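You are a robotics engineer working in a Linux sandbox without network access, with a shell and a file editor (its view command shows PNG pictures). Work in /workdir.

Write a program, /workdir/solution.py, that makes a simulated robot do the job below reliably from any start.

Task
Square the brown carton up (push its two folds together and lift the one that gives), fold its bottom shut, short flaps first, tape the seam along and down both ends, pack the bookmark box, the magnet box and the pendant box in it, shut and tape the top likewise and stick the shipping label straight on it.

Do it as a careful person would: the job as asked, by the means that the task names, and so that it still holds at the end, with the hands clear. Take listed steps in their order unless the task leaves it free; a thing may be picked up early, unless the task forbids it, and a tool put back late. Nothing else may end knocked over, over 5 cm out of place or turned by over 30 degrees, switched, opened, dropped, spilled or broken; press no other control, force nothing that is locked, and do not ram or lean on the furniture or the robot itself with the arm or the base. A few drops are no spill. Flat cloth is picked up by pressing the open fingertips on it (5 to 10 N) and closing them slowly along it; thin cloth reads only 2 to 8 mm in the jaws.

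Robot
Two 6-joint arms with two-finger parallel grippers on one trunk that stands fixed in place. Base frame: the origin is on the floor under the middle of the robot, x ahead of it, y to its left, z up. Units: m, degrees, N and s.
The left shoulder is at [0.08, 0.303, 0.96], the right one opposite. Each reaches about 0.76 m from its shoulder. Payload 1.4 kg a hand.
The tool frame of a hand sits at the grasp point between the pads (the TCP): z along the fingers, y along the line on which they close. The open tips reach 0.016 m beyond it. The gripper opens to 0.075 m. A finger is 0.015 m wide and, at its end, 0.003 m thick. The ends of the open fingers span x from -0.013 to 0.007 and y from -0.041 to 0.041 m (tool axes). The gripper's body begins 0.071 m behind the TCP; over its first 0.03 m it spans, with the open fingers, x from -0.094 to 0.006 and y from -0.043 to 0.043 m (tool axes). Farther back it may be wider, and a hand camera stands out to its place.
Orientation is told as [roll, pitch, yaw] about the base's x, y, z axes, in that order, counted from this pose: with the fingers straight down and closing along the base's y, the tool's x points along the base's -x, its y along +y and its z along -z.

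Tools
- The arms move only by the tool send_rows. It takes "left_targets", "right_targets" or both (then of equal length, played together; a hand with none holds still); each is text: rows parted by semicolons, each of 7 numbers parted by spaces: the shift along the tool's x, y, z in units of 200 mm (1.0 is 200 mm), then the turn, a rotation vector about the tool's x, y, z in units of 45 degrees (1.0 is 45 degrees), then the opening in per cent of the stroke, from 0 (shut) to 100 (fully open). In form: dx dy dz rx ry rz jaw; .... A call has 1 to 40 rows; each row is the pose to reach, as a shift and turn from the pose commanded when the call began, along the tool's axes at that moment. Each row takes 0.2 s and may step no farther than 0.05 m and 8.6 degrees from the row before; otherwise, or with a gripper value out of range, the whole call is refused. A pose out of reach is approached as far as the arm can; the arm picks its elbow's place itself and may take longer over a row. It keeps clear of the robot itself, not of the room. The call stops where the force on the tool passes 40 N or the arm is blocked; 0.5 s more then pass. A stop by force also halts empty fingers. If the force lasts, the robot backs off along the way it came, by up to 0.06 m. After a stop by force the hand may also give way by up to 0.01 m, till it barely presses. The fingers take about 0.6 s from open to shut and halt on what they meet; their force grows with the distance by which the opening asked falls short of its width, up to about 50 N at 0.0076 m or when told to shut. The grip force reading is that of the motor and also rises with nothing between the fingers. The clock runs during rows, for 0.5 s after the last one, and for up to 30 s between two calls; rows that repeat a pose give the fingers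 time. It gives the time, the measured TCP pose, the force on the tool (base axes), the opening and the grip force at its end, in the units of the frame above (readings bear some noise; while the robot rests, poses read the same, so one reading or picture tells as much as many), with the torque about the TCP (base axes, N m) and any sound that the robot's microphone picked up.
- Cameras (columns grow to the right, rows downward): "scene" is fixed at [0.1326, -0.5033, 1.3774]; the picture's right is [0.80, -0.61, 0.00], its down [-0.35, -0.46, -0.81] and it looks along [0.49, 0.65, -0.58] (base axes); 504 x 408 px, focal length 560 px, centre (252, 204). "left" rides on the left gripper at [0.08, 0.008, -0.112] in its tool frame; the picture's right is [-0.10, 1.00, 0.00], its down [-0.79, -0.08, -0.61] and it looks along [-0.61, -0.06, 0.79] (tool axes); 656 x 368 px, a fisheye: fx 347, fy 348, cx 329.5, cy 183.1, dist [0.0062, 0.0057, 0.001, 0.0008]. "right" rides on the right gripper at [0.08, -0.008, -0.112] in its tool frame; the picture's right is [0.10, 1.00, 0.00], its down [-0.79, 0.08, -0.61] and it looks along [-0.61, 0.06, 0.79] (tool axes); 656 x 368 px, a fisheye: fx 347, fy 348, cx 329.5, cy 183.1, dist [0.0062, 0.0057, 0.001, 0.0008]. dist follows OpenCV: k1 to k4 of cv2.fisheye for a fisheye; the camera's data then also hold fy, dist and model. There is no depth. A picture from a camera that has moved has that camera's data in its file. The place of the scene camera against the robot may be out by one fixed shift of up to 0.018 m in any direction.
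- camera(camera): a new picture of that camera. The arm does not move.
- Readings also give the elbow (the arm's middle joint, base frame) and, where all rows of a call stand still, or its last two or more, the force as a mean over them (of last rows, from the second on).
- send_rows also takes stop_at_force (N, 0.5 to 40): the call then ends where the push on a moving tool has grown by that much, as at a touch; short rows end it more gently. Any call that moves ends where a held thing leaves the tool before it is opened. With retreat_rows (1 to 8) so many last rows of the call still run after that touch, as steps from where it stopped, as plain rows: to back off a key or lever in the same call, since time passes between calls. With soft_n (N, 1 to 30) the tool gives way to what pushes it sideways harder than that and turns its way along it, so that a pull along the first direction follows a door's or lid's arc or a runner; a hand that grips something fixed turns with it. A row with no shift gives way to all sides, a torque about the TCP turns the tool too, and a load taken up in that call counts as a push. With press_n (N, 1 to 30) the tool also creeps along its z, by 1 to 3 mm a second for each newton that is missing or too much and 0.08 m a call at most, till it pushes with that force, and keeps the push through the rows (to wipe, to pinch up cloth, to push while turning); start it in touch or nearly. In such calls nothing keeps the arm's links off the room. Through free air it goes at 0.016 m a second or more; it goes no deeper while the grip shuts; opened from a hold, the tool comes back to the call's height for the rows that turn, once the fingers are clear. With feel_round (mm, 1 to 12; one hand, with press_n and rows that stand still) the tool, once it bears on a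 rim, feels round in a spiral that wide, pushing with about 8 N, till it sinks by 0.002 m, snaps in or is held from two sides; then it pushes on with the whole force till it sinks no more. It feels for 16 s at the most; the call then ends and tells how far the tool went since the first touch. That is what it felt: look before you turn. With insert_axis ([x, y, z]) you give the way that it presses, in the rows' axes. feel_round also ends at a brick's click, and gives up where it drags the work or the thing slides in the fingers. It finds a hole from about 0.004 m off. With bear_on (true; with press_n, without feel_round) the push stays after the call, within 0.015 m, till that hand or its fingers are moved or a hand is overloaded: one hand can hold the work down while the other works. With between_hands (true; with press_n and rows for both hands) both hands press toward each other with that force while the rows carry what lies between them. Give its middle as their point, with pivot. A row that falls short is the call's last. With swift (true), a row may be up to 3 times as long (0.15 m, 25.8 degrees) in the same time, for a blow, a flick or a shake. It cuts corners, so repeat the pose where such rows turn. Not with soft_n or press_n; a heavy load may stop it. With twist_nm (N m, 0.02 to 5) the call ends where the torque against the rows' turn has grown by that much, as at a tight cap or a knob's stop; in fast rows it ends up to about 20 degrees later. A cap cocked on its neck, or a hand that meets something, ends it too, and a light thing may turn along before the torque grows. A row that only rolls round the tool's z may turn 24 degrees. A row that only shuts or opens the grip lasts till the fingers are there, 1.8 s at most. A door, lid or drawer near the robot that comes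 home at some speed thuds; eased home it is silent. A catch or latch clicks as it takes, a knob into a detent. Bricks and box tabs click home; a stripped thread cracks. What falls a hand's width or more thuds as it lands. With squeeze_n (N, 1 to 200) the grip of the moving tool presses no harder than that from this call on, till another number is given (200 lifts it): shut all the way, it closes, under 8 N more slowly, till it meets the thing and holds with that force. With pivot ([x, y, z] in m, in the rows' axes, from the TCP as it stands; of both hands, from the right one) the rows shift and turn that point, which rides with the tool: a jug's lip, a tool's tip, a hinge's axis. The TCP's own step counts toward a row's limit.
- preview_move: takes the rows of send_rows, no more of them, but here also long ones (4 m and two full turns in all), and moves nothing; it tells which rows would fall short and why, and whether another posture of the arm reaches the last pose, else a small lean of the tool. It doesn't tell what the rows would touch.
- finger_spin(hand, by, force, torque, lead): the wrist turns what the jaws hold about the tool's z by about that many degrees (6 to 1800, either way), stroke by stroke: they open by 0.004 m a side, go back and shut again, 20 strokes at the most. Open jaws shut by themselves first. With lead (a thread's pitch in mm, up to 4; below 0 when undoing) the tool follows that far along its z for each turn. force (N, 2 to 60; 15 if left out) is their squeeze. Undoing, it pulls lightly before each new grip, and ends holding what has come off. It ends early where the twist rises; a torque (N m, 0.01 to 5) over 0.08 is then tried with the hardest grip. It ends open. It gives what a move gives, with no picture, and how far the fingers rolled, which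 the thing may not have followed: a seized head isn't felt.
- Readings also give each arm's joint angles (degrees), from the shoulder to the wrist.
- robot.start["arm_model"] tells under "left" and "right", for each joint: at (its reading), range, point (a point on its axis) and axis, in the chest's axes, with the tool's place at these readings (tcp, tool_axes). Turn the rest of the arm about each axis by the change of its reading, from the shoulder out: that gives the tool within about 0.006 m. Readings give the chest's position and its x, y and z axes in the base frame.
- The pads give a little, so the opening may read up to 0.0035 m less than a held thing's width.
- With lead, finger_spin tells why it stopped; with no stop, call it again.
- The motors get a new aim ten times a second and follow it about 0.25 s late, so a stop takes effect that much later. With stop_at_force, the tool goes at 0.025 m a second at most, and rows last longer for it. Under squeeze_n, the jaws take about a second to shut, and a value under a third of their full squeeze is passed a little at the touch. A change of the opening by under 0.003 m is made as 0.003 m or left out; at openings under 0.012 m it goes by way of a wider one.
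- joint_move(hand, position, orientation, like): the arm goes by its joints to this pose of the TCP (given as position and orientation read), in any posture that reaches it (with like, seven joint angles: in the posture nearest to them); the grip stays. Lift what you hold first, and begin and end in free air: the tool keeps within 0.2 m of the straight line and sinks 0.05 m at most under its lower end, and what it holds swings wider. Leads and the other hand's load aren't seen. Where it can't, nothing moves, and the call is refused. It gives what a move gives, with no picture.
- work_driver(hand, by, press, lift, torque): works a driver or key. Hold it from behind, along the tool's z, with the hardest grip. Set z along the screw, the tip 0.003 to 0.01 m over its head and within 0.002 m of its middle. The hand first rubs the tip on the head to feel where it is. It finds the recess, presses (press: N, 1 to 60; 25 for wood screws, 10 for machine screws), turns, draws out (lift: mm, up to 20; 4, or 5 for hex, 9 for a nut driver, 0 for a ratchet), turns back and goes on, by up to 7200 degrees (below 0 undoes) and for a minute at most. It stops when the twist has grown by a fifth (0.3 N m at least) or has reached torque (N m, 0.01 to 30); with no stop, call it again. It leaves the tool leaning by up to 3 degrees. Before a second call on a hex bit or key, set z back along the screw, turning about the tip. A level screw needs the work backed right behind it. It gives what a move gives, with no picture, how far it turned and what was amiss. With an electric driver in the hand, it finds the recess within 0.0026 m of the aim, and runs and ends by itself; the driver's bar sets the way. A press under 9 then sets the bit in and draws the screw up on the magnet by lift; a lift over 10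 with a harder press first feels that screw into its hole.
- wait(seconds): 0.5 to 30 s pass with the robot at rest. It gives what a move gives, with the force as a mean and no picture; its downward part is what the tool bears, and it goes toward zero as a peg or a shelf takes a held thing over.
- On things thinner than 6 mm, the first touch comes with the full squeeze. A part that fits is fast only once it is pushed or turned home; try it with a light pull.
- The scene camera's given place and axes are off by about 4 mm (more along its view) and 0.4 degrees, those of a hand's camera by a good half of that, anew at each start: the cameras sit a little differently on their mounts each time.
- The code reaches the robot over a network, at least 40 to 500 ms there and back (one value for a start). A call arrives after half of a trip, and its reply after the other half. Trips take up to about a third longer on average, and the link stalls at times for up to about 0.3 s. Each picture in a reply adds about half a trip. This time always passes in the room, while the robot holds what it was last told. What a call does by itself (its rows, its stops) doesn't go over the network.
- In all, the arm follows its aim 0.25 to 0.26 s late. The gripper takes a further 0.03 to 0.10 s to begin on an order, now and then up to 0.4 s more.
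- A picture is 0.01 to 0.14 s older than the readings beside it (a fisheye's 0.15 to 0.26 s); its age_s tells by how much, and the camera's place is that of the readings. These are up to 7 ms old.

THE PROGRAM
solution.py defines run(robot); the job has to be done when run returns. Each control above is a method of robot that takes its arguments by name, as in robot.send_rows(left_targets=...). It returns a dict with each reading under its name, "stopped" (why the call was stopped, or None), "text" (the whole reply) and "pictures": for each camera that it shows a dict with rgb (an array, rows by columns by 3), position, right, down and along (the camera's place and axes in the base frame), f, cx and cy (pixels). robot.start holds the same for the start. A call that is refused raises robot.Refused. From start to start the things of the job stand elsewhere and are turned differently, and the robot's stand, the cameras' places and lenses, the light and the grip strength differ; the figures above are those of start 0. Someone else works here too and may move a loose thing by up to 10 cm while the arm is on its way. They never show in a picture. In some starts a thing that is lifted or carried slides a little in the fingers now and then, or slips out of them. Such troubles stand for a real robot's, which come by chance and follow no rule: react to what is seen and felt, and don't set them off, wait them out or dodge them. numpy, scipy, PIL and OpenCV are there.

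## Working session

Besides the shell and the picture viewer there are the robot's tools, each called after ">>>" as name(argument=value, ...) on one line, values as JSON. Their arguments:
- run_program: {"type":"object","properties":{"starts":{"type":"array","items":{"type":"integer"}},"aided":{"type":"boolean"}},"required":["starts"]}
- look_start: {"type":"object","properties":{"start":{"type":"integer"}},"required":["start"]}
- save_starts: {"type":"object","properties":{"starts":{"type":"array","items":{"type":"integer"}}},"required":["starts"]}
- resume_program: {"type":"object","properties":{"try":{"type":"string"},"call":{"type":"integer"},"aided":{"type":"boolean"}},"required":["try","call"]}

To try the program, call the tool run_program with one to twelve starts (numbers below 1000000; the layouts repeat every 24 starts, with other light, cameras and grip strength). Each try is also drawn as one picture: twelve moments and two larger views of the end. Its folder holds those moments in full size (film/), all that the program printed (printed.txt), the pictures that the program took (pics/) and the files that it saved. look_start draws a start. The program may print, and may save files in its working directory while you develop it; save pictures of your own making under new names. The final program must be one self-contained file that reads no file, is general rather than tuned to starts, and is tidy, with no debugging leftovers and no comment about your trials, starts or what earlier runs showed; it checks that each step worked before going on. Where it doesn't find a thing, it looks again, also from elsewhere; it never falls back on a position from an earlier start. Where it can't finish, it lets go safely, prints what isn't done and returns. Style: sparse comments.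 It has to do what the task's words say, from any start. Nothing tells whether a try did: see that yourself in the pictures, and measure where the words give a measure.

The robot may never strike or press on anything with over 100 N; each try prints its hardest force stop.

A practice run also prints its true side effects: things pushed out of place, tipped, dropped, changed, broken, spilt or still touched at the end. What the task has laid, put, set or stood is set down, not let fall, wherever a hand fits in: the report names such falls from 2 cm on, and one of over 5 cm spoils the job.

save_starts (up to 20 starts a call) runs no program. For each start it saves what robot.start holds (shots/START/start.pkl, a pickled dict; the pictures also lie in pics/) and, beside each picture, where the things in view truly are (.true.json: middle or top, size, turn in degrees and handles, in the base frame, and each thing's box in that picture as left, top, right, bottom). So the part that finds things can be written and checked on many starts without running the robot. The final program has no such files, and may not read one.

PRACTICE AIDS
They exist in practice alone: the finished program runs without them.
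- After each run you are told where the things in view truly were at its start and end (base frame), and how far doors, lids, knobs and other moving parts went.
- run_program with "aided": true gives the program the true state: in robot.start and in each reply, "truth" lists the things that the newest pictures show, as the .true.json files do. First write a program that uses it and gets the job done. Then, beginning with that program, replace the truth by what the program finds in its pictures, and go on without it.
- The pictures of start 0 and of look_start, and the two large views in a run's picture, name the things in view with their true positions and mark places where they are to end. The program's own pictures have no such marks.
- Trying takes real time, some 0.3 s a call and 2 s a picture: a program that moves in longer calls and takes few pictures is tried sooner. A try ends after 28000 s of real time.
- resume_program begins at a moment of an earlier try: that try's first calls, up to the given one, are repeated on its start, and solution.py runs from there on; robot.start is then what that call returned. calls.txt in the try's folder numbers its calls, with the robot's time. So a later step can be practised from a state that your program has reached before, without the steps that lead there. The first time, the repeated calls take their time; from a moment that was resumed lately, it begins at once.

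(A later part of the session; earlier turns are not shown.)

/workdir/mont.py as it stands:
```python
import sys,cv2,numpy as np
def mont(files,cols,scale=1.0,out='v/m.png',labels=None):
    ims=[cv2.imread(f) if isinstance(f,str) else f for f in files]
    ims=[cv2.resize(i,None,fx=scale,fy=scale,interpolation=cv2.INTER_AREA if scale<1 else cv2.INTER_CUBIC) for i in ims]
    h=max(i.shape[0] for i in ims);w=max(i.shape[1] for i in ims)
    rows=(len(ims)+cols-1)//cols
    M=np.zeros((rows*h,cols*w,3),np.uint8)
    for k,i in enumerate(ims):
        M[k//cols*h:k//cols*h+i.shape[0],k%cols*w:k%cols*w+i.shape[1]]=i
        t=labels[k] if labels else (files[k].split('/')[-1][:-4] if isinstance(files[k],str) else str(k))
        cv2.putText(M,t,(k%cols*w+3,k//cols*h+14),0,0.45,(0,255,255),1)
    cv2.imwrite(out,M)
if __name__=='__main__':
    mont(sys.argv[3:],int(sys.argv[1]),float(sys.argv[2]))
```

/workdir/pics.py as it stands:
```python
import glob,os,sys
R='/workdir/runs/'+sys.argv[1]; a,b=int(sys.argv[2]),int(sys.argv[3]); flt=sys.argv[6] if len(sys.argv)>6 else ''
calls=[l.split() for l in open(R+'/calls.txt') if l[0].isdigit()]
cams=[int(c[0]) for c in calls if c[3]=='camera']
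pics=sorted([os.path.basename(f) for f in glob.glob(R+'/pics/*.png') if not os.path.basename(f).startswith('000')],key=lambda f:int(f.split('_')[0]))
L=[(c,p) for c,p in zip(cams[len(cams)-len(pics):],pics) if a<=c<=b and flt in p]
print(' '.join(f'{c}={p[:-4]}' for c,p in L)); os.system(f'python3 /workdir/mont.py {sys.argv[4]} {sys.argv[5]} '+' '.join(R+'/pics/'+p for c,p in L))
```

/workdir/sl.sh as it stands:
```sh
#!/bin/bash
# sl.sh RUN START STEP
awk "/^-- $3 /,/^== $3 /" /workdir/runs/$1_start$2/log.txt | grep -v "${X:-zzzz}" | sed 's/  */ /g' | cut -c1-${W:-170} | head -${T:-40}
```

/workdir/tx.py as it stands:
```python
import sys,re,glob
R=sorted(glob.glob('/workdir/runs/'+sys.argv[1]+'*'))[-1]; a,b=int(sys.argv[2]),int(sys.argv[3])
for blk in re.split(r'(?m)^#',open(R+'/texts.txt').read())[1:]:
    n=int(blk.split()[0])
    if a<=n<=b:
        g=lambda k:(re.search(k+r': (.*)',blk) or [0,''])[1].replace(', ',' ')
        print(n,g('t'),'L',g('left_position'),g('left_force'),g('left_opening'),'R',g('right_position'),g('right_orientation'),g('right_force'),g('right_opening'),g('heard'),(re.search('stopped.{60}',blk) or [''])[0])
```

View /workdir/v/m.png

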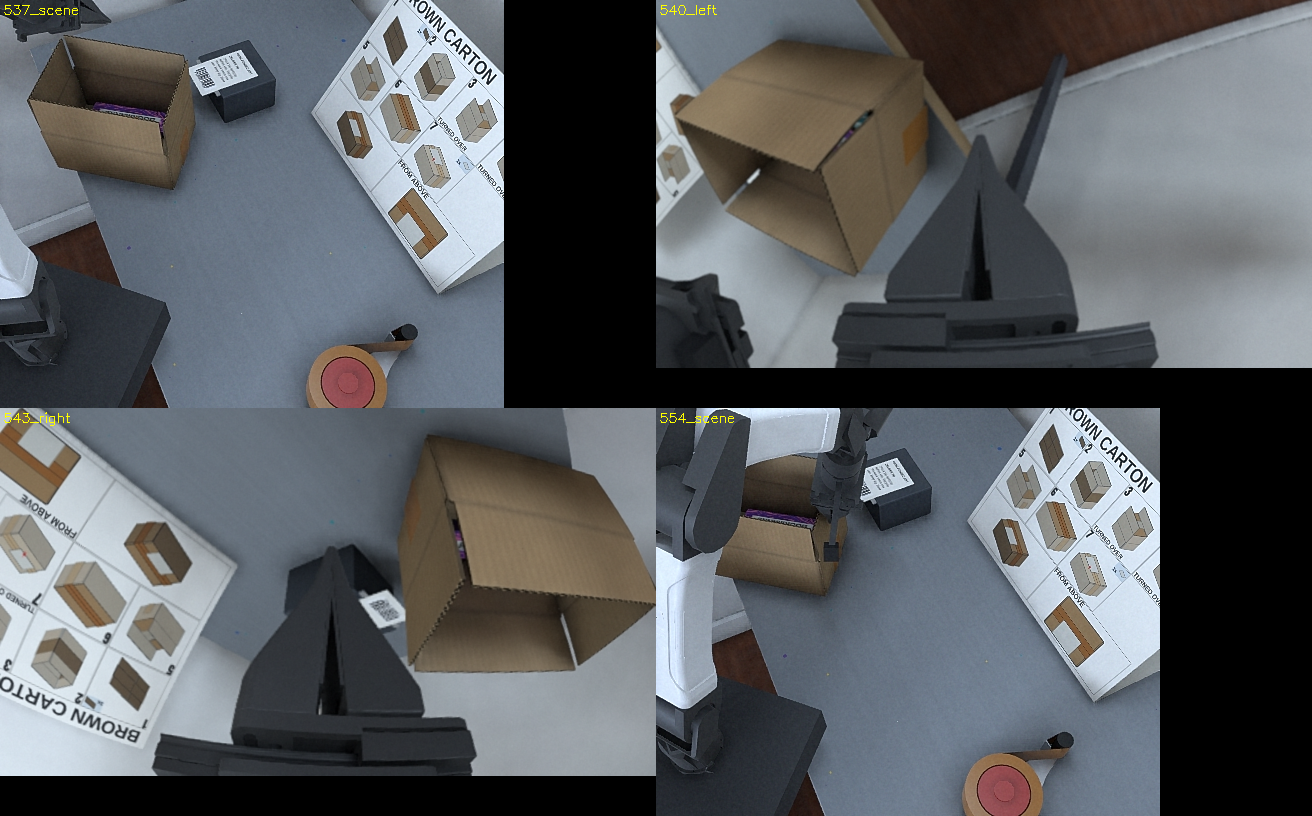

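```bash
cd /workdir && for s in 6 7 8 9; do X="fit \|box " W=220 T=70 ./sl.sh 112 1030 $s; done; grep -h -B3 '^== 9 done' runs/1[01]*/log.txt | grep -o 'kb=.*rb=90\( rt=[-0-9]*\)\?' | sort | uniq -c | sort -rn | head -30
```

```text
-- 6 turning it over 07:12:03
 pitches [[25, 25, 25, 25, 25, 25, 25, 25], [25, 25, 25, 25, 25, 25, 25, 25]]
[#376 824s] squeezed | l p=[ 0.379 -0.106 0.873] e=[ -0. 11. -10.] F=[-2.4 6.2 0.9] o=0.0 | r p=[ 0.401 -0.348 0.868] e=[ 6. -10. -6.] F=[ 2.3 -5.6 0.3] o=0.0
 carton true-in-frame [-14. 57. 138.] yaw 1.0 z-axis [ 0.01 0.07 -1. ] kb=90 kt=5 fb=90 lb=90 lW=88 rb=94 | p -74 -8 5.8 | b -32 1 -2.0 | m -24 -5 -2.0 | gun -30 3 -1.0
[#378 828s] top | l p=[ 0.465 -0.096 0.944] e=[ 2. 12. -9.] F=[-2.8 5. -1.2] o=0.0 | r p=[ 0.481 -0.34 0.94 ] e=[ 4. -11. -6.] F=[-3.1 -2.5 -1.9] o=0.0
 carton true-in-frame [-15. 60. 87.] yaw 1.3 z-axis [ 0.01 0.07 -1. ] kb=90 kt=5 fb=90 lb=90 lW=88 rb=94 | p -74 -8 5.8 | b -32 1 -2.0 | m -24 -5 -2.0 | gun -30 3 -1.0
[#380 831s] top | l p=[ 0.467 -0.095 0.892] e=[ 1. 13. -10.] F=[-0.4 2.8 1. ] o=0.0 | r p=[ 0.484 -0.338 0.889] e=[ 4. -10. -5.] F=[-0.4 -4.1 -0.2] o=0.0
 tape right 0/15 [0.323 0.335 0.341 0.343]
 tape left 2/15 [0.357 0.36 0.342 0.337]
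 merit 79.79
 tape right 15/15 [0.351 0.709 0.629 0.278]
 tape left 15/15 [0.34 0.604 0.583 0.337]
 merit 82.02
 tape right 0/15 [0.365 0.344 0.351 0.35 ]
 tape left 0/15 [0.369 0.36 0.344 0.339]
 merit 80.0
 carton true-in-frame [-9. 49. 79.] yaw 0.4 z-axis [ 0. -0. -1.] kb=90 kt=5 fb=90 lb=90 lW=88 rb=94 | p -74 -8 5.8 | b -32 1 -2.0 | m -24 -5 -2.0 | gun -30 3 -1.0
 pitches [[32, 32, 32, 30, 18, 18, 18], [32, 32, 32, 30, 18, 18, 18]]
[#397 862s] squeezed | l p=[ 0.445 -0.097 0.835] e=[ 2. 12. -9.] F=[-0.7 4.7 -0.3] o=0.0 | r p=[ 0.466 -0.339 0.828] e=[ 6. -10. -6.] F=[-1.5 -3.8 -0.2] o=0.0
 carton true-in-frame [-12. 28. 105.] yaw 2.8 z-axis [-0.99 -0.14 -0.05] kb=90 kt=5 fb=90 lb=90 lW=88 rb=94 | p -74 -8 5.8 | b -32 1 -2.0 | m -24 -5 -2.0 | gun -30 3 -1.0
[#399 864s] top | l p=[ 0.455 -0.096 0.888] e=[ 2. 13. -13.] F=[ 0.2 4. -0.6] o=0.0 | r p=[ 0.473 -0.339 0.884] e=[ 4. -11. -7.] F=[-0.6 -4.1 -1.3] o=0.0
 carton true-in-frame [-11. 10. 70.] yaw 1.8 z-axis [-0.99 -0.14 0.1 ] kb=90 kt=5 fb=90 lb=90 lW=88 rb=94 | p -74 -8 5.8 | b -32 1 -2.0 | m -24 -5 -2.0 | gun -30 3 -1.0
[#401 868s] top | l p=[ 0.444 -0.097 0.851] e=[ 1. 12. -8.] F=[0. 4.7 0.6] o=0.0 | r p=[ 0.46 -0.341 0.847] e=[ 3. -10. -5.] F=[-0.5 -4.7 -0.2] o=0.0
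 tape right 0/15 [0.35 0.347 0.347 0.344]
 tape left 0/15 [0.345 0.341 0.343 0.34 ]
 merit 80.23
 tape right 0/15 [0.355 0.347 0.346 0.349]
 tape left 0/15 [0.346 0.329 0.343 0.343]
 merit 80.01
 tape right 15/15 [0.349 0.461 0.461 0.361]
 tape left 15/15 [0.375 0.591 0.595 0.344]
 merit 81.58
 carton true-in-frame [-7. 14. 52.] yaw 1.5 z-axis [-0.99 -0.13 0. ] kb=90 kt=5 fb=90 lb=90 lW=88 rb=93 | p -74 -8 5.8 | b -32 1 -2.0 | m -24 -5 -2.0 | gun -30 3 -1.0
[#412 894s] feel | r p=[ 0.455 -0.246 0.874] e=[ 0. 1. -1.] F=[-1.9 -0.1 -0.1] o=0.0
 carton true-in-frame [-3. 10. 52.] yaw 1.2 z-axis [-0.99 -0.13 0. ] kb=90 kt=5 fb=90 lb=90 lW=88 rb=93 | p -74 -8 5.8 | b -32 1 -2.0 | m -24 -5 -2.0 | gun -30 3 -1.0
 cpu 4
== 6 done at call 420, 906 s
[#429 928s] pick bookmark (0, -7, 0.016) | r p=[ 0.129 -0.826 0.77 ] e=[ 2. -1. 4.] F=[0.1 0.4 0.4] o=69.0
[#434 955s] seat | r p=[ 0.497 -0.223 0.778] e=[-0. -1. -1.] F=[ 1.8 0.7 -0.1] o=44.2
 inside bookmark 0.92
 carton true-in-frame [-3. 14. 52.] yaw 0.3 z-axis [-0.99 -0.11 0. ] kb=90 kt=5 fb=90 lb=90 lW=88 rb=90 | p -74 -8 5.8 | m -24 -5 -2.0 | gun -30 3 -1.0
 cpu 1
== 7 done at call 441, 966 s
[#449 986s] pick magnet (0, -7, 0.016) | r p=[ 0.354 -0.656 0.772] e=[ 0. -0. 3.] F=[-0.4 2.6 1.5] o=74.9
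[#453 1010s] seat | r p=[ 0.435 -0.23 0.786] e=[ 0. 1. -1.] F=[-0.1 0.5 0.3] o=51.2
 inside magnet 0.53
 carton true-in-frame [-6. 9. 52.] yaw 1.5 z-axis [-0.99 -0.11 0. ] kb=90 kt=5 fb=90 lb=90 lW=88 rb=90 | p -74 -8 5.8 | gun -30 3 -1.0
 cpu 1
== 8 done at call 460, 1020 s
 sidestep 1128.569091796875 0.001999999999999981
[#474 1050s] pick pendant (173, 36, 0.0) | r p=[ 0.515 -0.561 0.772] e=[ 1. -1. 2.] F=[ 0.4 -0.2 0.5] o=74.9
[#485 1074s] pick pendant (90, -7, 0.016) | r p=[ 0.492 -0.51 0.771] e=[ 0. -2. 1.] F=[-2.3 1.2 0. ] o=74.9
[#489 1096s] seat | r p=[ 0.441 -0.233 0.812] e=[ 0. -1. -0.] F=[0.4 0.3 1. ] o=53.1
 inside pendant 0.62
 carton true-in-frame [-7. 12. 52.] yaw 1.8 z-axis [-0.99 -0.11 0. ] kb=90 kt=5 fb=90 lb=90 lW=88 rb=90 | gun -30 3 -1.0
 cpu 2
== 9 done at call 496, 1106 s
     18 kb=90 fb=90 lb=90 lW=88 rb=90
      4 kb=90 fb=90 lb=90 lW=87 rb=90
      3 kb=90 fb=90 lb=90 lW=89 rb=90
      2 kb=90 fb=90 lb=90 lW=90 rb=90
      1 kb=90 kt=5 fb=90 lb=90 lW=88 rb=90
```

```bash
cd /workdir && for r in "112 1030" "112 1054" "112 1078" "112 1050" "111 1041"; do echo "#### $r"; X="fit \|box \|tape \|merit" W=200 T=70 ./sl.sh $r 3 | sed 's/| p .*//; s/| b .*//; s/| m .*//'; done
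```

```text
#### 112 1030
-- 3 standing it bottom up 07:05:48
 pitches [[30, 30, 30, 28, 25, 22, 20, 20, 20, 20], [30, 30, 30, 28, 25, 22, 20, 20, 20, 20]]
[#206 448s] squeezed | l p=[ 0.433 -0.172 0.833] e=[ 5. 9. -7.] F=[-0.8 4.7 0.5] o=0.0 | r p=[ 0.364 -0.406 0.833] e=[ 1. -10. -5.] F=[-0.1 -4.6 0. ] o=0.0
 carton true-in-frame [-71. -39. 167.] yaw 22.2 z-axis [0.94 0.11 0.32] lW=82 
[#208 452s] top | l p=[ 0.388 -0.109 0.944] e=[ -1. 12. -14.] F=[ 0.9 2.8 -0.5] o=0.0 | r p=[ 0.401 -0.351 0.944] e=[ 4. -10. -7.] F=[-1.1 -2.6 -0.8] o=0.0
 carton true-in-frame [-96. 8. 141.] yaw 23.8 z-axis [0.98 0.13 0.17] lW=81 
[#210 456s] top | l p=[ 0.441 -0.099 0.919] e=[ 0. 11. -9.] F=[-3.2 6. 0.1] o=0.0 | r p=[ 0.462 -0.341 0.916] e=[ 4. -10. -6.] F=[-1.3 -2.1 -1.8] o=0.0
 carton true-in-frame [ -8. 13. 126.] yaw 6.4 z-axis [0.98 0.18 0. ] lW=81 
 carton true-in-frame [ -8. 14. 126.] yaw 6.4 z-axis [0.98 0.18 0. ] lW=81 
 cpu 2
== 3 done at call 225, 486 s
#### 112 1054
-- 3 standing it bottom up 07:05:32
 pitches [[30, 30, 30, 28, 25, 22, 20, 20, 20, 20], [30, 30, 30, 28, 25, 22, 20, 20, 20, 20]]
[#215 407s] squeezed | l p=[ 0.429 -0.173 0.835] e=[ 4. 7. -5.] F=[1.6 2.7 0.1] o=0.0 | r p=[ 0.36 -0.402 0.835] e=[ 1. -8. -3.] F=[-0.9 -4.5 -1.1] o=0.0
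 carton true-in-frame [-61. -43. 168.] yaw 18.2 z-axis [0.92 0.03 0.38] lW=82 
[#217 411s] top | l p=[ 0.387 -0.116 0.947] e=[ 1. 10. -10.] F=[ 2.1 2. -0.2] o=0.0 | r p=[ 0.383 -0.355 0.947] e=[ 2. -8. -4.] F=[-1.9 -2.2 -1.1] o=0.0
 carton true-in-frame [-82. 3. 141.] yaw 20.0 z-axis [0.98 0.06 0.17] lW=82 
[#219 414s] top | l p=[ 0.44 -0.11 0.92] e=[ 2. 9. -8.] F=[-3.4 5.2 -1.5] o=0.0 | r p=[ 0.443 -0.349 0.917] e=[ 3. -8. -4.] F=[-1.6 -2. -0.2] o=0.0
 carton true-in-frame [ -4. 16. 126.] yaw 4.6 z-axis [1. 0.09 0. ] lW=81 
 carton true-in-frame [ -3. 15. 126.] yaw 5.4 z-axis [1. 0.09 0. ] lW=81 
 cpu 2
== 3 done at call 234, 432 s
#### 112 1078
-- 3 standing it bottom up 07:05:50
 pitches [[30, 30, 30, 28, 25, 22, 20, 20, 20, 20], [30, 30, 30, 28, 25, 22, 20, 20, 20, 20]]
[#234 419s] squeezed | l p=[ 0.435 -0.181 0.835] e=[ 5. 7. -5.] F=[-0.4 5. 0.6] o=0.0 | r p=[ 0.359 -0.409 0.835] e=[-1. -8. -4.] F=[ 0.1 -3.9 -1. ] o=0.0
 carton true-in-frame [-79. -53. 166.] yaw 23.8 z-axis [0.99 0.12 0.01] lW=80 
[#236 423s] top | l p=[ 0.388 -0.101 0.945] e=[ -1. 11. -13.] F=[2.1 2.6 0.5] o=0.0 | r p=[ 0.402 -0.341 0.946] e=[ 4. -8. -5.] F=[-1.7 -2.6 -0.3] o=0.0
 carton true-in-frame [-109. -2. 137.] yaw 26.1 z-axis [0.98 0.15 0.1 ] lW=80 
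[#238 425s] top | l p=[ 0.44 -0.09 0.918] e=[ -1. 10. -10.] F=[-3.5 4.6 -0.4] o=0.0 | r p=[ 0.463 -0.329 0.917] e=[ 5. -8. -4.] F=[-1.1 -2.5 -1. ] o=0.0
 carton true-in-frame [ -3. 13. 126.] yaw 6.7 z-axis [0.98 0.2 0. ] lW=79 
[#255 457s] racked | l p=[ 0.421 -0.085 0.874] e=[ 0. 4. -2.] F=[-1.8 2.4 -0.5] o=0.0 | r p=[ 0.473 -0.325 0.867] e=[-1. -2. -4.] F=[ 2.6 -1.5 -1.4] o=0.0
 carton true-in-frame [ -7. 8. 126.] yaw 4.9 z-axis [0.99 0.16 0. ] lW=85 
[#257 460s] racked | l p=[ 0.419 -0.048 0.865] e=[ 1. 1. -2.] F=[ 2.2 -0.7 -0.9] o=0.0 | r p=[ 0.479 -0.362 0.867] e=[-2. 1. -0.] F=[-1.7 1.2 -0.2] o=0.0
 carton true-in-frame [ -7. 8. 126.] yaw 4.9 z-axis [0.99 0.16 0. ] lW=85 
 carton true-in-frame [ -2. 14. 126.] yaw 3.0 z-axis [0.99 0.16 0. ] lW=85 
 cpu 4
== 3 done at call 265, 469 s
#### 112 1050
-- 3 standing it bottom up 07:03:57
 pitches [[30, 30, 30, 28, 25, 22, 20, 20, 20, 20], [30, 30, 30, 28, 25, 22, 20, 20, 20, 20]]
[#163 317s] squeezed | l p=[ 0.387 -0.029 0.834] e=[ -4. 11. -13.] F=[-2.3 5.4 2.9] o=0.0 | r p=[ 0.457 -0.261 0.834] e=[ 8. -9. -5.] F=[ 1.8 -5.6 0.2] o=0.0
 carton true-in-frame [-16. -67. 161.] yaw -15.5 z-axis [0.98 0.03 0.19] lW=89 
[#165 321s] top | l p=[ 0.373 -0.013 0.945] e=[ -1. 10. -11.] F=[ 0.4 2.9 -2. ] o=0.0 | r p=[ 0.385 -0.255 0.946] e=[ 4. -8. -4.] F=[ 2.4 -4.5 -0.5] o=0.0
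 carton true-in-frame [ -6. -20. 135.] yaw -18.0 z-axis [ 0.99 -0.01 0.11] lW=89 
[#167 324s] top | l p=[ 0.43 -0.008 0.918] e=[ 2. 9. -7.] F=[-1.8 3.9 -0.8] o=0.0 | r p=[ 0.432 -0.252 0.918] e=[ 1. -8. -2.] F=[-1.9 -1.9 -0.9] o=0.0
 carton true-in-frame [ 3. 4. 126.] yaw -1.1 z-axis [1. 0.01 0. ] lW=89 
 carton true-in-frame [ 2. 3. 126.] yaw -1.5 z-axis [1. 0.01 0. ] lW=89 
 cpu 2
== 3 done at call 182, 346 s
#### 111 1041
-- 3 standing it bottom up 06:38:26
 pitches [[30, 30, 30, 28, 25, 20, 20, 20], [30, 30, 30, 28, 25, 20, 20, 20]]
[#214 326s] squeezed | l p=[ 0.494 -0.091 0.834] e=[ 4. 10. -6.] F=[-2.2 4.9 -0.5] o=0.0 | r p=[ 0.467 -0.332 0.836] e=[ 3. -9. -2.] F=[-1.7 -3.5 0. ] o=0.0
 carton true-in-frame [-63. -23. 161.] yaw 9.1 z-axis [0.97 0.05 0.22] lW=82 
[#216 330s] top | l p=[ 0.482 -0.04 0.945] e=[ 3. 10. -10.] F=[-1.9 4.6 -0.9] o=0.0 | r p=[ 0.479 -0.283 0.946] e=[ 2. -8. -4.] F=[-1.6 -3.7 -0.8] o=0.0
 carton true-in-frame [ -9. 14. 126.] yaw 6.2 z-axis [0.99 0.13 0. ] lW=79 
 carton true-in-frame [ -9. 13. 126.] yaw 6.1 z-axis [0.99 0.13 0. ] lW=79 
 cpu 2
== 3 done at call 232, 346 s
```

```bash
cd /workdir && for r in "112 1030" ; do for s in 4 5; do X="fit \|box \|tape \|merit\|roll\|goal" W=200 T=70 ./sl.sh $r $s | sed 's/| p .*//; s/| b .*//; s/| m .*//'; done; done; grep -n -m2 "kt=" runs/112_start1030/log.txt | cut -c1-200; echo;  X="fit \|box \|tape \|merit\|roll" W=150 T=60 ./sl.sh 112 1078 4
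```

```text
-- 4 shutting its bottom 07:06:25
[#231 522s] short | l p=[ 0.426 -0.123 0.889] e=[ 5. -15. 4.] F=[-0.7 -1. 0.6] o=0.0 | r p=[ 0.433 -0.31 0.893] e=[-0. 11. -1.] F=[-1.2 3.3 0.6] o=0.0
 ft=2 lb=147 lW=90 rb=158
 holder left [-0.01 -0.005]
 pitches [[20, 20, 20, 20, 20], [20, 20, 20, 20, 20]]
[#278 592s] squeezed | l p=[ 0.444 -0.087 0.917] e=[ 1. 11. -8.] F=[-2.3 5.4 -0.8] o=0.0 | r p=[ 0.44 -0.33 0.913] e=[ 3. -12. -7.] F=[ 0.2 -3.5 -1.6] o=0.0
[#293 622s] held | l p=[ 0.414 -0.196 0.925] e=[ 13. -21. 24.] F=[-0.2 -0.9 8.5] o=0.0 | r p=[ 0.501 -0.224 0.982] e=[ 0. 2. -3.] F=[2.2 0.3 1.3] o=0.0
 carton true-in-frame [-16. 13. 126.] yaw 2.3 z-axis [0.99 0.11 0. ] kb=37 kt=6 fb=90 lb=90 lW=87 rb=96 
 carton true-in-frame [-10. 14. 126.] yaw 1.0 z-axis [0.99 0.11 0. ] kb=51 kt=6 fb=53 lb=89 lW=88 rb=96 
 cpu 5
== 4 done at call 315, 659 s
-- 5 taping its bottom 07:09:03
 steadying (0.02986551204017746, 86) [ -0.008 -0.051 -21.751 43.45 -39.856]
 aside [ 45. -25.] 0.05187339733293884
 true lat 12 (mine 1) tilt 93 (mine 90.4) handle lat -1 (mine -0) low 122
 true lat 6 (mine 2) tilt 93 (mine 90.5) handle lat -6 (mine -0) low 133
 !#342 {'heard': 'rip, rip'}
 !#344 {'heard': 'rip, rip'}
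 true lat 3 (mine 4) tilt 94 (mine 90.9) handle lat -14 (mine 0) low 177
 !#348 {'heard': 'rip, rip, rip'}
 !#360 {'heard': 'snap'}
 taped True kb=90 kt=6 fb=90 lb=90 lW=88 rb=96
 carton true-in-frame [-10. 15. 126.] yaw 0.8 z-axis [0.99 0.11 0. ] kb=90 kt=6 fb=90 lb=90 lW=88 rb=96 
 cpu 4
== 5 done at call 373, 814 s
80:     goal 12 F [3. 3.] [13. 11.] kb=10 kt=5 fb=10 lb=89 lW=92 rb=96
81:     goal 23 F [2.  2.2] [17. 18.] kb=14 kt=5 fb=14 lb=89 lW=92 rb=96

-- 4 shutting its bottom 07:06:37
[#271 505s] short | l p=[ 0.415 -0.109 0.889] e=[ 5. -17. 3.] F=[ 2.7 -6.7 0.7] o=0.0 | r p=[ 0.43 -0.293 0.895] e=[-2. 13. 1.] F=[0.1 3.9 0.3] o=0.0
 lb=154 lW=87 rb=154
 goal 12 F [3. 3.] [13. 13.] kb=9 fb=9 lb=94 lW=88 rb=94
 goal 25 F [2. 2.] [18. 20.] kb=14 fb=14 lb=94 lW=89 rb=94
 goal 30 F [3.2 2.8] [23. 24.] kb=18 fb=19 lb=94 lW=89 rb=94
 goal 32 F [4.4 3.8] [27. 28.] kb=22 fb=22 lb=94 lW=88 rb=94
 goal 36 F [5. 4.2] [32. 33.] kb=26 fb=27 lb=94 lW=88 rb=94
 goal 41 F [5.2 4.2] [39. 35.] kb=26 fb=34 lb=94 lW=87 rb=94
 goal 44 F [5.1 4.9] [41. 37.] kb=26 fb=38 lb=94 lW=87 rb=94
 goal 46 F [5.4 6. ] [44. 40.] kb=29 fb=40 lb=94 lW=87 rb=94
 goal 49 F [5.3 6.7] [46. 45.] kb=30 fb=43 lb=94 lW=87 rb=94
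 goal 54 F [5.4 7. ] [53. 50.] kb=31 fb=52 lb=94 lW=87 rb=94
 goal 62 F [4.9 7.1] [65. 60.] kb=26 fb=65 ft=3 lb=94 lW=88 rb=94
 goal 72 F [3.3 6.5] [74. 68.] kb=23 kt=-2 fb=73 ft=3 lb=94 lW=88 rb=94
 holder left [-0.01 -0.031]
 pitches [[20, 20, 20, 20, 20], [20, 20, 20, 20, 20]]
[#316 551s] squeezed | l p=[ 0.429 -0.075 0.918] e=[ 2. 10. -6.] F=[0.9 5. 0.5] o=0.0 | r p=[ 0.393 -0.314 0.915] e=[-0. -8. -5.] F=[ 1. -4.3 -1. ] o=
 pitches [[20, 20, 20, 20, 20], [20, 20, 20, 20, 20]]
[#335 578s] squeezed | l p=[ 0.434 -0.058 0.917] e=[ 3. 9. -5.] F=[-0.6 6.6 -1.1] o=0.0 | r p=[ 0.384 -0.294 0.915] e=[ 1. -7. -4.] F=[-2.4 -3.7 -0.6]
[#350 603s] held | l p=[ 0.414 -0.189 0.925] e=[ 11. -25. 24.] F=[-0.8 -0.4 6.5] o=0.0 | r p=[ 0.505 -0.214 0.985] e=[2. 2. 0.] F=[ 2.5 -1. 0.2] o=0.0
 carton true-in-frame [-11. -2. 129.] yaw -1.1 z-axis [1. 0.06 0.01] kb=14 fb=90 lb=94 lW=87 rb=93 | b -25 -5 2.0 | m -22 -3 -1.0 | p -22 -4 -1.0 | gu
 goal 32 F [3.] [33.] kb=18 fb=90 lb=94 lW=88 rb=93
 goal 42 F [2.] [34.] kb=18 fb=90 ft=2 lb=94 lW=88 rb=93
 goal 43 F [3.6] [36.] kb=19 fb=90 ft=3 lb=94 lW=88 rb=93
 goal 45 F [4.9] [38.] kb=19 fb=90 ft=3 lb=94 lW=88 rb=93
 goal 47 F [6.2] [44.] kb=22 fb=90 ft=4 lb=94 lW=89 rb=93
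 goal 53 F [6.2] [45.] kb=23 fb=90 ft=4 lb=94 lW=89 rb=93
 goal 54 F [7.8] [46.] kb=23 fb=90 ft=4 lb=94 lW=89 rb=93
 goal 55 F [9.4] [46.] kb=23 fb=90 ft=4 lb=94 lW=89 rb=93
 goal 55 F [10.3] [47.] kb=23 fb=90 ft=4 lb=94 lW=89 rb=93
 goal 56 F [10.7] [47.] kb=23 fb=90 ft=4 lb=94 lW=89 rb=93
 goal 56 F [10.7] [47.] kb=23 fb=90 ft=4 lb=94 lW=89 rb=93
 goal 56 F [10.7] [47.] kb=23 fb=90 ft=4 lb=94 lW=89 rb=93
 goal 56 F [10.7] [47.] kb=23 fb=90 ft=4 lb=94 lW=89 rb=93
 goal 56 F [10.7] [47.] kb=23 fb=90 ft=4 lb=94 lW=89 rb=93
 goal 56 F [10.7] [47.] kb=23 fb=90 ft=4 lb=94 lW=89 rb=93
 goal 56 F [10.7] [47.] kb=23 fb=90 ft=4 lb=94 lW=89 rb=93
 goal 56 F [10.7] [47.] kb=23 fb=90 ft=4 lb=94 lW=89 rb=93
 goal 56 F [10.7] [47.] kb=23 fb=90 ft=4 lb=94 lW=89 rb=93
 goal 56 F [10.7] [47.] kb=23 fb=90 ft=4 lb=94 lW=89 rb=93
 goal 56 F [10.7] [47.] kb=23 fb=90 ft=4 lb=94 lW=89 rb=93
 goal 56 F [10.7] [47.] kb=23 fb=90 ft=4 lb=94 lW=89 rb=93
 goal 56 F [10.7] [47.] kb=23 fb=90 ft=4 lb=94 lW=89 rb=93
 goal 56 F [10.7] [47.] kb=23 fb=90 ft=4 lb=94 lW=89 rb=93
 goal 56 F [10.7] [47.] kb=23 fb=90 ft=4 lb=94 lW=89 rb=93
 goal 56 F [10.7] [47.] kb=23 fb=90 ft=4 lb=94 lW=89 rb=93
 goal 56 F [10.7] [47.] kb=23 fb=90 ft=4 lb=94 lW=89 rb=93
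 goal 56 F [10.7] [47.] kb=23 fb=90 ft=4 lb=94 lW=89 rb=93
 goal 56 F [10.7] [47.] kb=23 fb=90 ft=4 lb=94 lW=89 rb=93
 goal 56 F [10.7] [47.] kb=23 fb=90 ft=4 lb=94 lW=89 rb=93
 goal 56 F [10.7] [47.] kb=23 fb=90 ft=4 lb=94 lW=89 rb=93
 goal 56 F [10.7] [47.] kb=23 fb=90 ft=4 lb=94 lW=89 rb=93
 goal 56 F [10.7] [47.] kb=23 fb=90 ft=4 lb=94 lW=89 rb=93
 goal 56 F [10.7] [47.] kb=23 fb=90 ft=4 lb=94 lW=89 rb=93
 goal 56 F [10.7] [47.] kb=23 fb=90 ft=4 lb=94 lW=89 rb=93
 goal 56 F [10.7] [47.] kb=23 fb=90 ft=4 lb=94 lW=89 rb=93
 goal 56 F [10.7] [47.] kb=23 fb=90 ft=4 lb=94 lW=89 rb=93
 goal 56 F [10.7] [47.] kb=23 fb=90 ft=4 lb=94 lW=89 rb=93
 goal 56 F [10.7] [47.] kb=23 fb=90 ft=4 lb=94 lW=89 rb=93
```

```bash
cd /workdir && sed -n 72,100p runs/112_start1030/log.txt | sed 's/  */ /g' | cut -c1-160; python3 tx.py 112_start1030 226 240; python3 pics.py 112_start1030 225 244 3 0.9 scene
```

```text
 fit left [ 1. -0.8 5.8 12.2 -2.3] 0.70
 fit right [-0.5 0.7 4.6 7.9 -1.2] 0.93
 carton true-in-frame [ -8. 14. 126.] yaw 6.4 z-axis [0.98 0.18 0. ] lW=81 | p -74 -8 5.8 | b -32 1 -2.0 | m -24 -5 -2.0 | gun -25 1 -0.7
 cpu 2
== 3 done at call 225, 486 s
-- 4 shutting its bottom 07:06:25
[#231 522s] short | l p=[ 0.426 -0.123 0.889] e=[ 5. -15. 4.] F=[-0.7 -1. 0.6] o=0.0 | r p=[ 0.433 -0.31 0.893] e=[-0. 11. -1.] F=[-1.2 3.3 0.6] o=0.0
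 ft=2 lb=147 lW=90 rb=158
 goal 12 F [3. 3.] [13. 11.] kb=10 kt=5 fb=10 lb=89 lW=92 rb=96
 goal 23 F [2. 2.2] [17. 18.] kb=14 kt=5 fb=14 lb=89 lW=92 rb=96
 goal 29 F [2.9 2.9] [22. 25.] kb=20 kt=5 fb=19 lb=89 lW=92 rb=96
 goal 31 F [4. 3.4] [26. 28.] kb=23 kt=6 fb=21 lb=89 lW=92 rb=96
 goal 35 F [4.5 3.6] [30. 31.] kb=26 kt=6 fb=25 lb=89 lW=92 rb=96
 goal 39 F [5.1 3.9] [37. 32.] kb=27 kt=6 fb=32 lb=89 lW=92 rb=96
 goal 41 F [5.1 4.9] [39. 34.] kb=28 kt=5 fb=34 lb=89 lW=92 rb=96
 goal 43 F [5.1 5.9] [41. 39.] kb=30 kt=5 fb=38 lb=89 lW=91 rb=96
 goal 48 F [4.9 6.1] [46. 44.] kb=34 kt=4 fb=44 ft=2 lb=89 lW=90 rb=96
 goal 53 F [4.7 6.3] [51. 48.] kb=38 kt=4 fb=49 ft=2 lb=89 lW=90 rb=96
 goal 57 F [4.5 6.8] [55. 52.] kb=42 kt=4 fb=52 ft=2 lb=89 lW=90 rb=96
 goal 64 F [4.4 7.2] [61. 60.] kb=52 kt=3 fb=58 ft=2 lb=89 lW=90 rb=96
 goal 72 F [4.4 7.5] [70. 74.] kb=73 kt=5 fb=65 lb=89 lW=88 rb=96
 fit left [-7.4 -1.8 -5.6 0. -0.7] 0.90
 fit right [-3.8 -6.4 1.3 0. -2.9] 1.00
 holder left [-0.01 -0.005]
 fit left [ 1.4 3.1 0.2 0. -2.1] 0.82
 fit right [-3.7 -6.1 0.4 0. -2.9] 1.00
 pitches [[20, 20, 20, 20, 20], [20, 20, 20, 20, 20]]
[#278 592s] squeezed | l p=[ 0.444 -0.087 0.917] e=[ 1. 11. -8.] F=[-2.3 5.4 -0.8] o=0.0 | r p=[ 0.44 -0.33 0.913] e=[ 3. -12. -7.] F=[ 0.2 -3.5 -1.6] o=0.0
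 fit left [-0.3 -7.4 -2.2 0. -0.2] 0.71
226 490.2 L [0.4348 -0.0593 0.9897] [0.2 -0.9 1.4] 0.0 R [0.3531 -0.4289 1.0085] [-2.6 -20.0 8.1] [-0.4 0.1 0.9] 0.0  
227 492.1 L [0.435 -0.0593 0.9888] [-0.2 -0.5 0.3] 0.0 R [0.4523 -0.3624 0.9785] [26.4 -23.7 7.9] [-0.3 0.9 0.1] 0.0  
228 493.7 L [0.4363 -0.0815 0.9896] [-2.0 2.4 -0.9] 0.0 R [0.4506 -0.3398 0.9771] [27.1 -23.4 8.3] [0.2 0.2 -0.6] 0.0  
229 497.2 L [0.4606 -0.1368 0.9554] [-1.1 11.3 13.2] 0.0 R [0.4672 -0.282 0.9463] [11.5 -29.7 9.5] [-1.8 -9.1 21.5] 0.0  
230 501.3 L [0.4384 -0.1196 0.9002] [1.3 -3.7 1.9] 0.0 R [0.4499 -0.299 0.8952] [0.7 -23.4 7.3] [-1.9 3.8 0.8] 0.0  
231 522.3 L [0.4375 -0.118 0.9002] [-0.7 -1.0 0.6] 0.0 R [0.45 -0.2997 0.8951] [0.5 -23.4 7.3] [-1.2 3.3 0.6] 0.0  
233 528.1 L [0.441 -0.113 1.0295] [-0.6 0.5 -0.4] 0.0 R [0.4509 -0.3066 1.0207] [23.3 -23.7 7.8] [-2.6 1.2 -1.3] 0.0  
234 530.3 L [0.4411 -0.1129 1.0296] [0.6 -0.8 -0.1] 0.0 R [0.5672 -0.2056 1.0209] [32.8 -43.7 8.5] [-3.4 0.9 -1.4] 0.0  
235 532.6 L [0.3432 -0.2088 1.0349] [0.4 -1.9 1.8] 0.0 R [0.5674 -0.2054 1.021] [32.8 -43.7 8.5] [-3.0 -0.6 -1.2] 0.0  
236 534.6 L [0.3557 -0.2086 0.9962] [-1.3 2.4 -2.0] 0.0 R [0.5548 -0.2046 0.982] [33.9 -37.4 7.8] [4.2 -0.4 2.0] 0.0  
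237 536.8 L [0.3738 -0.2068 0.9969] [-5.0 3.8 -0.9] 0.0 R [0.5344 -0.2071 0.9832] [33.8 -34.8 8.0] [3.4 1.2 -0.4] 0.0  
239 539.1 L [0.3792 -0.2091 0.9966] [-4.7 -1.6 2.8] 0.0 R [0.5248 -0.2102 0.9834] [33.2 -34.7 8.0] [8.6 0.4 1.3] 0.0  
225=259_scene 232=267_scene 238=273_scene 240=275_scene 242=277_scene 244=279_scene
```

View /workdir/v/m.png

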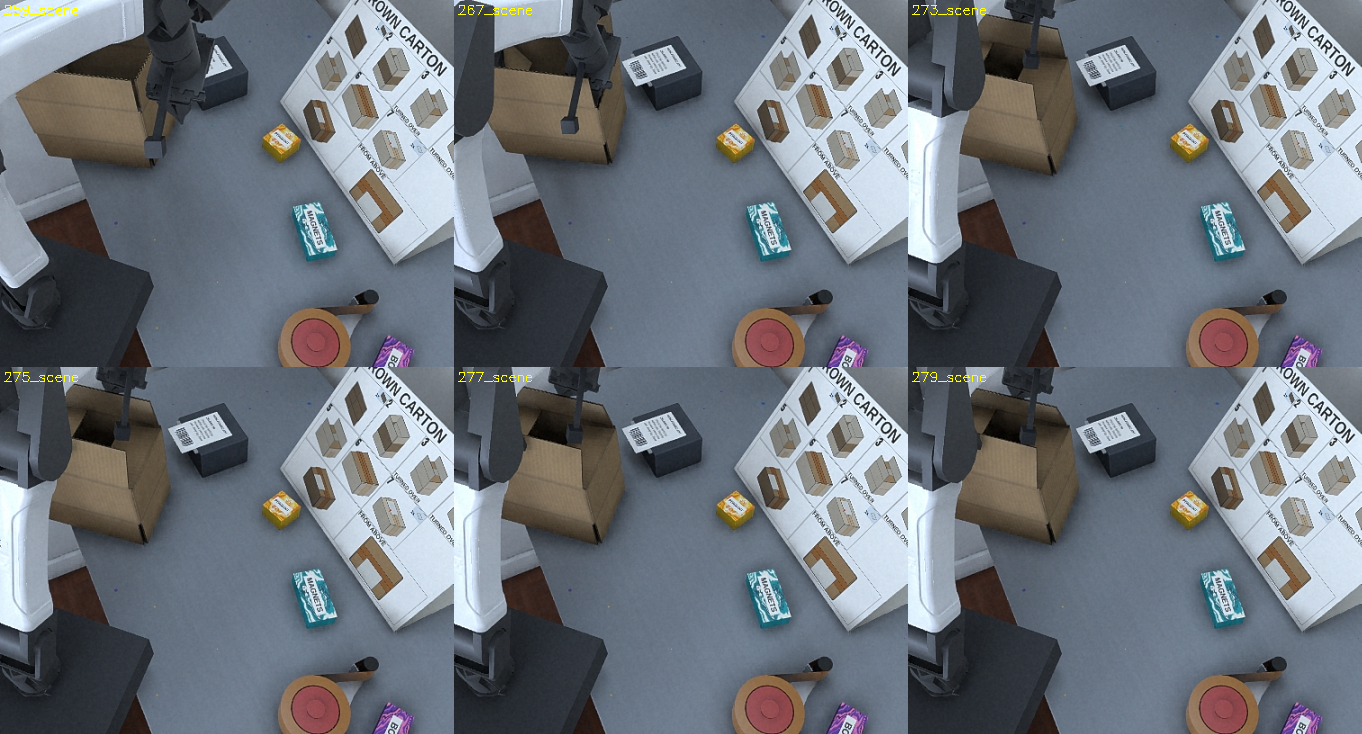

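```bash
cd /workdir && for d in runs/09[5-9]_* runs/1[01]*; do f=$d/log.txt; [ -f $f ] || continue; a=$(grep -B3 '^== 2 done' $f | grep -o 'lW=[0-9]*' | tail -1); b=$(grep -B3 '^== 3 done' $f | grep -o 'lW=[0-9]*' | tail -1); [ -z "$b" ] && continue; r=$(grep -c racked $f); h=$(awk '/^-- 4 /,/^== 4 /' $f | grep -c holder); h2=$(awk '/^-- 10 /,/^== 10 /' $f | grep -c holder); n=$(awk '/^-- 4 /,/^== 4 /' $f | grep -m1 -o '^\[#[0-9]*' | tr -d '[#'); F=$(python3 tx.py $(basename $d) $((n-2)) $((n-2)) | grep -o '\[[^]]*\]' | sed -n '2p;5p' | tr '\n' ' '); fit=$(grep -B5 '^== 3 done' $f | grep 'fit ' | awk -F'[][]' '{split($2,a," "); printf "%s ", a[4]}'); echo "$(basename $d) sq $a stand $b fit $fit rack $r holder $h $h2 F $F"; done
```

```text
095_start54 sq lW=93 stand lW=94 fit -2.6 -5.1  rack 0 holder 1 0 F [-3.3 1.1 0.6] [0.4 0.7 1.1] 
095_start55 sq lW=93 stand lW=94 fit -3. -6.5  rack 0 holder 2 1 F [-1.7 0.0 1.1] [0.3 0.7 2.1] 
095_start71 sq lW=93 stand lW=84 fit 6.8 2.1  rack 0 holder 1 1 F [0.6 -1.4 1.0] [-2.7 -0.3 5.1] 
104_start74 sq lW=93 stand lW=90 fit 1.1 -1.6  rack 0 holder 3 0 F [-1.7 0.3 0.7] [0.5 0.0 1.0] 
104_start75 sq lW=92 stand lW=88 fit 1.7 -0.1  rack 0 holder 4 0 F [-1.7 0.9 1.1] [0.3 0.4 1.5] 
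104_start76 sq lW=92 stand lW=90 fit 1.5 -1.9  rack 0 holder 1 1 F [-2.0 1.6 1.2] [0.6 1.0 1.5] 
104_start77 sq lW=92 stand lW=91 fit 0.4 -1.8  rack 0 holder 2 0 F [-1.7 1.2 0.6] [0.0 1.7 1.8] 
104_start80 sq lW=93 stand lW=89 fit 1.2 0.2  rack 0 holder 2 0 F [-2.1 1.2 0.6] [-0.1 1.6 0.7] 
104_start91 sq lW=93 stand lW=90 fit 0.7 -2.2  rack 0 holder 1 1 F [-2.5 1.3 0.0] [0.2 0.4 0.2] 
104_start92 sq lW=93 stand lW=88 fit 3.5 0.6  rack 0 holder 2 1 F [-1.8 2.2 0.8] [-0.8 1.6 0.6] 
104_start93 sq lW=93 stand lW=87 fit 3.6 1.3  rack 0 holder 1 1 F [-0.4 -0.9 0.4] [-1.6 -0.1 6.9] 
107_start1008 sq lW=93 stand lW=90 fit 0.7 0.  rack 0 holder 1 1 F [-0.4 -1.2 1.3] [-2.3 0.0 4.4] 
107_start1009 sq lW=92 stand lW=90 fit 0.8 -2.8  rack 0 holder 2 1 F [-1.2 0.0 1.6] [-0.3 0.9 1.0] 
107_start1013 sq lW=92 stand lW=90 fit 0.9 -1.8  rack 0 holder 1 1 F [-2.6 2.8 1.2] [0.6 0.7 0.5] 
107_start1017 sq lW=92 stand lW=88 fit 2.9 -0.7  rack 0 holder 1 0 F [-3.1 2.4 0.1] [-0.4 2.3 1.7] 
107_start102 sq lW=93 stand lW=87 fit 3.2 2.  rack 0 holder 2 1 F 
107_start1024 sq lW=93 stand lW=90 fit 1.2 -2.3  rack 0 holder 3 0 F [-0.1 -1.2 1.4] [-0.9 -0.5 7.0] 
107_start1025 sq lW=92 stand lW=80 fit 11.3 8.8  rack 0 holder 1 0 F [-2.4 1.7 0.7] [-0.4 1.1 1.5] 
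107_start1026 sq lW=93 stand lW=89 fit 2.4 0.3  rack 0 holder 1 1 F [-1.6 2.9 1.1] [1.3 1.0 1.0] 
107_start1029 sq lW=93 stand lW=89 fit 2.3 -1.7  rack 0 holder 1 1 F [-0.1 -1.1 0.4] [-0.8 0.2 6.1] 
107_start1031 sq lW=93 stand lW=89 fit 2.6 -1.1  rack 0 holder 2 0 F [-2.3 0.7 1.0] [-0.7 0.5 0.3] 
109_start1010 sq lW=92 stand lW=90 fit 1.3 -1.5  rack 0 holder 0 0 F [-2.3 2.6 3.5] [0.9 -2.3 3.4] 
109_start1011 sq lW=93 stand lW=90 fit 0.9 -2.9  rack 0 holder 0 0 F [-1.3 3.9 2.8] [-0.2 -1.6 4.4] 
109_start1012 sq lW=92 stand lW=90 fit 0.3 -1.9  rack 0 holder 0 0 F [-2.1 4.5 2.5] [-0.7 -1.2 3.8] 
109_start1016 sq lW=93 stand lW=86 fit 4.1 2.6  rack 0 holder 0 0 F [-1.9 4.9 2.3] [-3.3 -3.2 2.1] 
109_start1017 sq lW=93 stand lW=83 fit 8.2 6.6  rack 0 holder 2 0 F [-1.1 5.1 3.2] [-2.8 -2.8 3.7] 
109_start1023 sq lW=93 stand lW=88 fit 2.6 1.1  rack 0 holder 0 0 F [-1.4 3.9 3.7] [1.0 -2.4 3.5] 
109_start1024 sq lW=93 stand lW=90 fit 1.1 -2.3  rack 0 holder 0 0 F [-1.5 2.6 2.9] [-0.5 -3.4 5.5] 
109_start1027 sq lW=93 stand lW=87 fit 3.7 1.3  rack 0 holder 0 0 F [-1.5 4.1 3.8] [0.6 -3.2 4.3] 
109_start1028 sq lW=93 stand lW=86 fit 4.3 2.  rack 0 holder 0 0 F [0.9 1.2 4.5] [0.8 -1.8 3.4] 
109_start1031 sq lW=93 stand lW=86 fit 5.4 2.2  rack 0 holder 0 0 F [-3.5 5.1 3.0] [0.8 -2.8 4.1] 
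111_start1030 sq lW=92 stand lW=82 fit 10.7 6.3  rack 0 holder 0 0 F [-1.1 4.3 2.3] [1.3 -3.4 5.0] 
111_start1041 sq lW=92 stand lW=79 fit 11.6 9.9  rack 0 holder 0 0 F [0.1 3.9 2.3] [-4.2 -3.9 7.9] 
111_start1049 sq lW=93 stand lW=89 fit 1.9 -1.4  rack 0 holder 0 0 F [-3.6 3.7 2.7] [-1.4 -2.5 3.0] 
112_start1030 sq lW=92 stand lW=81 fit 12.2 7.9  rack 0 holder 1 0 F [-1.1 11.3 13.2] [-1.8 -9.1 21.5] 
112_start1050 sq lW=93 stand lW=89 fit 1.7 -1.5  rack 0 holder 1 0 F [-2.8 6.1 3.5] [-2.0 -3.5 2.3] 
112_start1054 sq lW=93 stand lW=81 fit 10.9 7.7  rack 0 holder 0 0 F [-0.3 4.6 3.9] [-0.8 -3.6 6.5] 
112_start1078 sq lW=92 stand lW=85 fit 6.6 2.  rack 2 holder 15 0 F [-3.3 6.1 2.2] [1.4 -2.5 3.9] 
```

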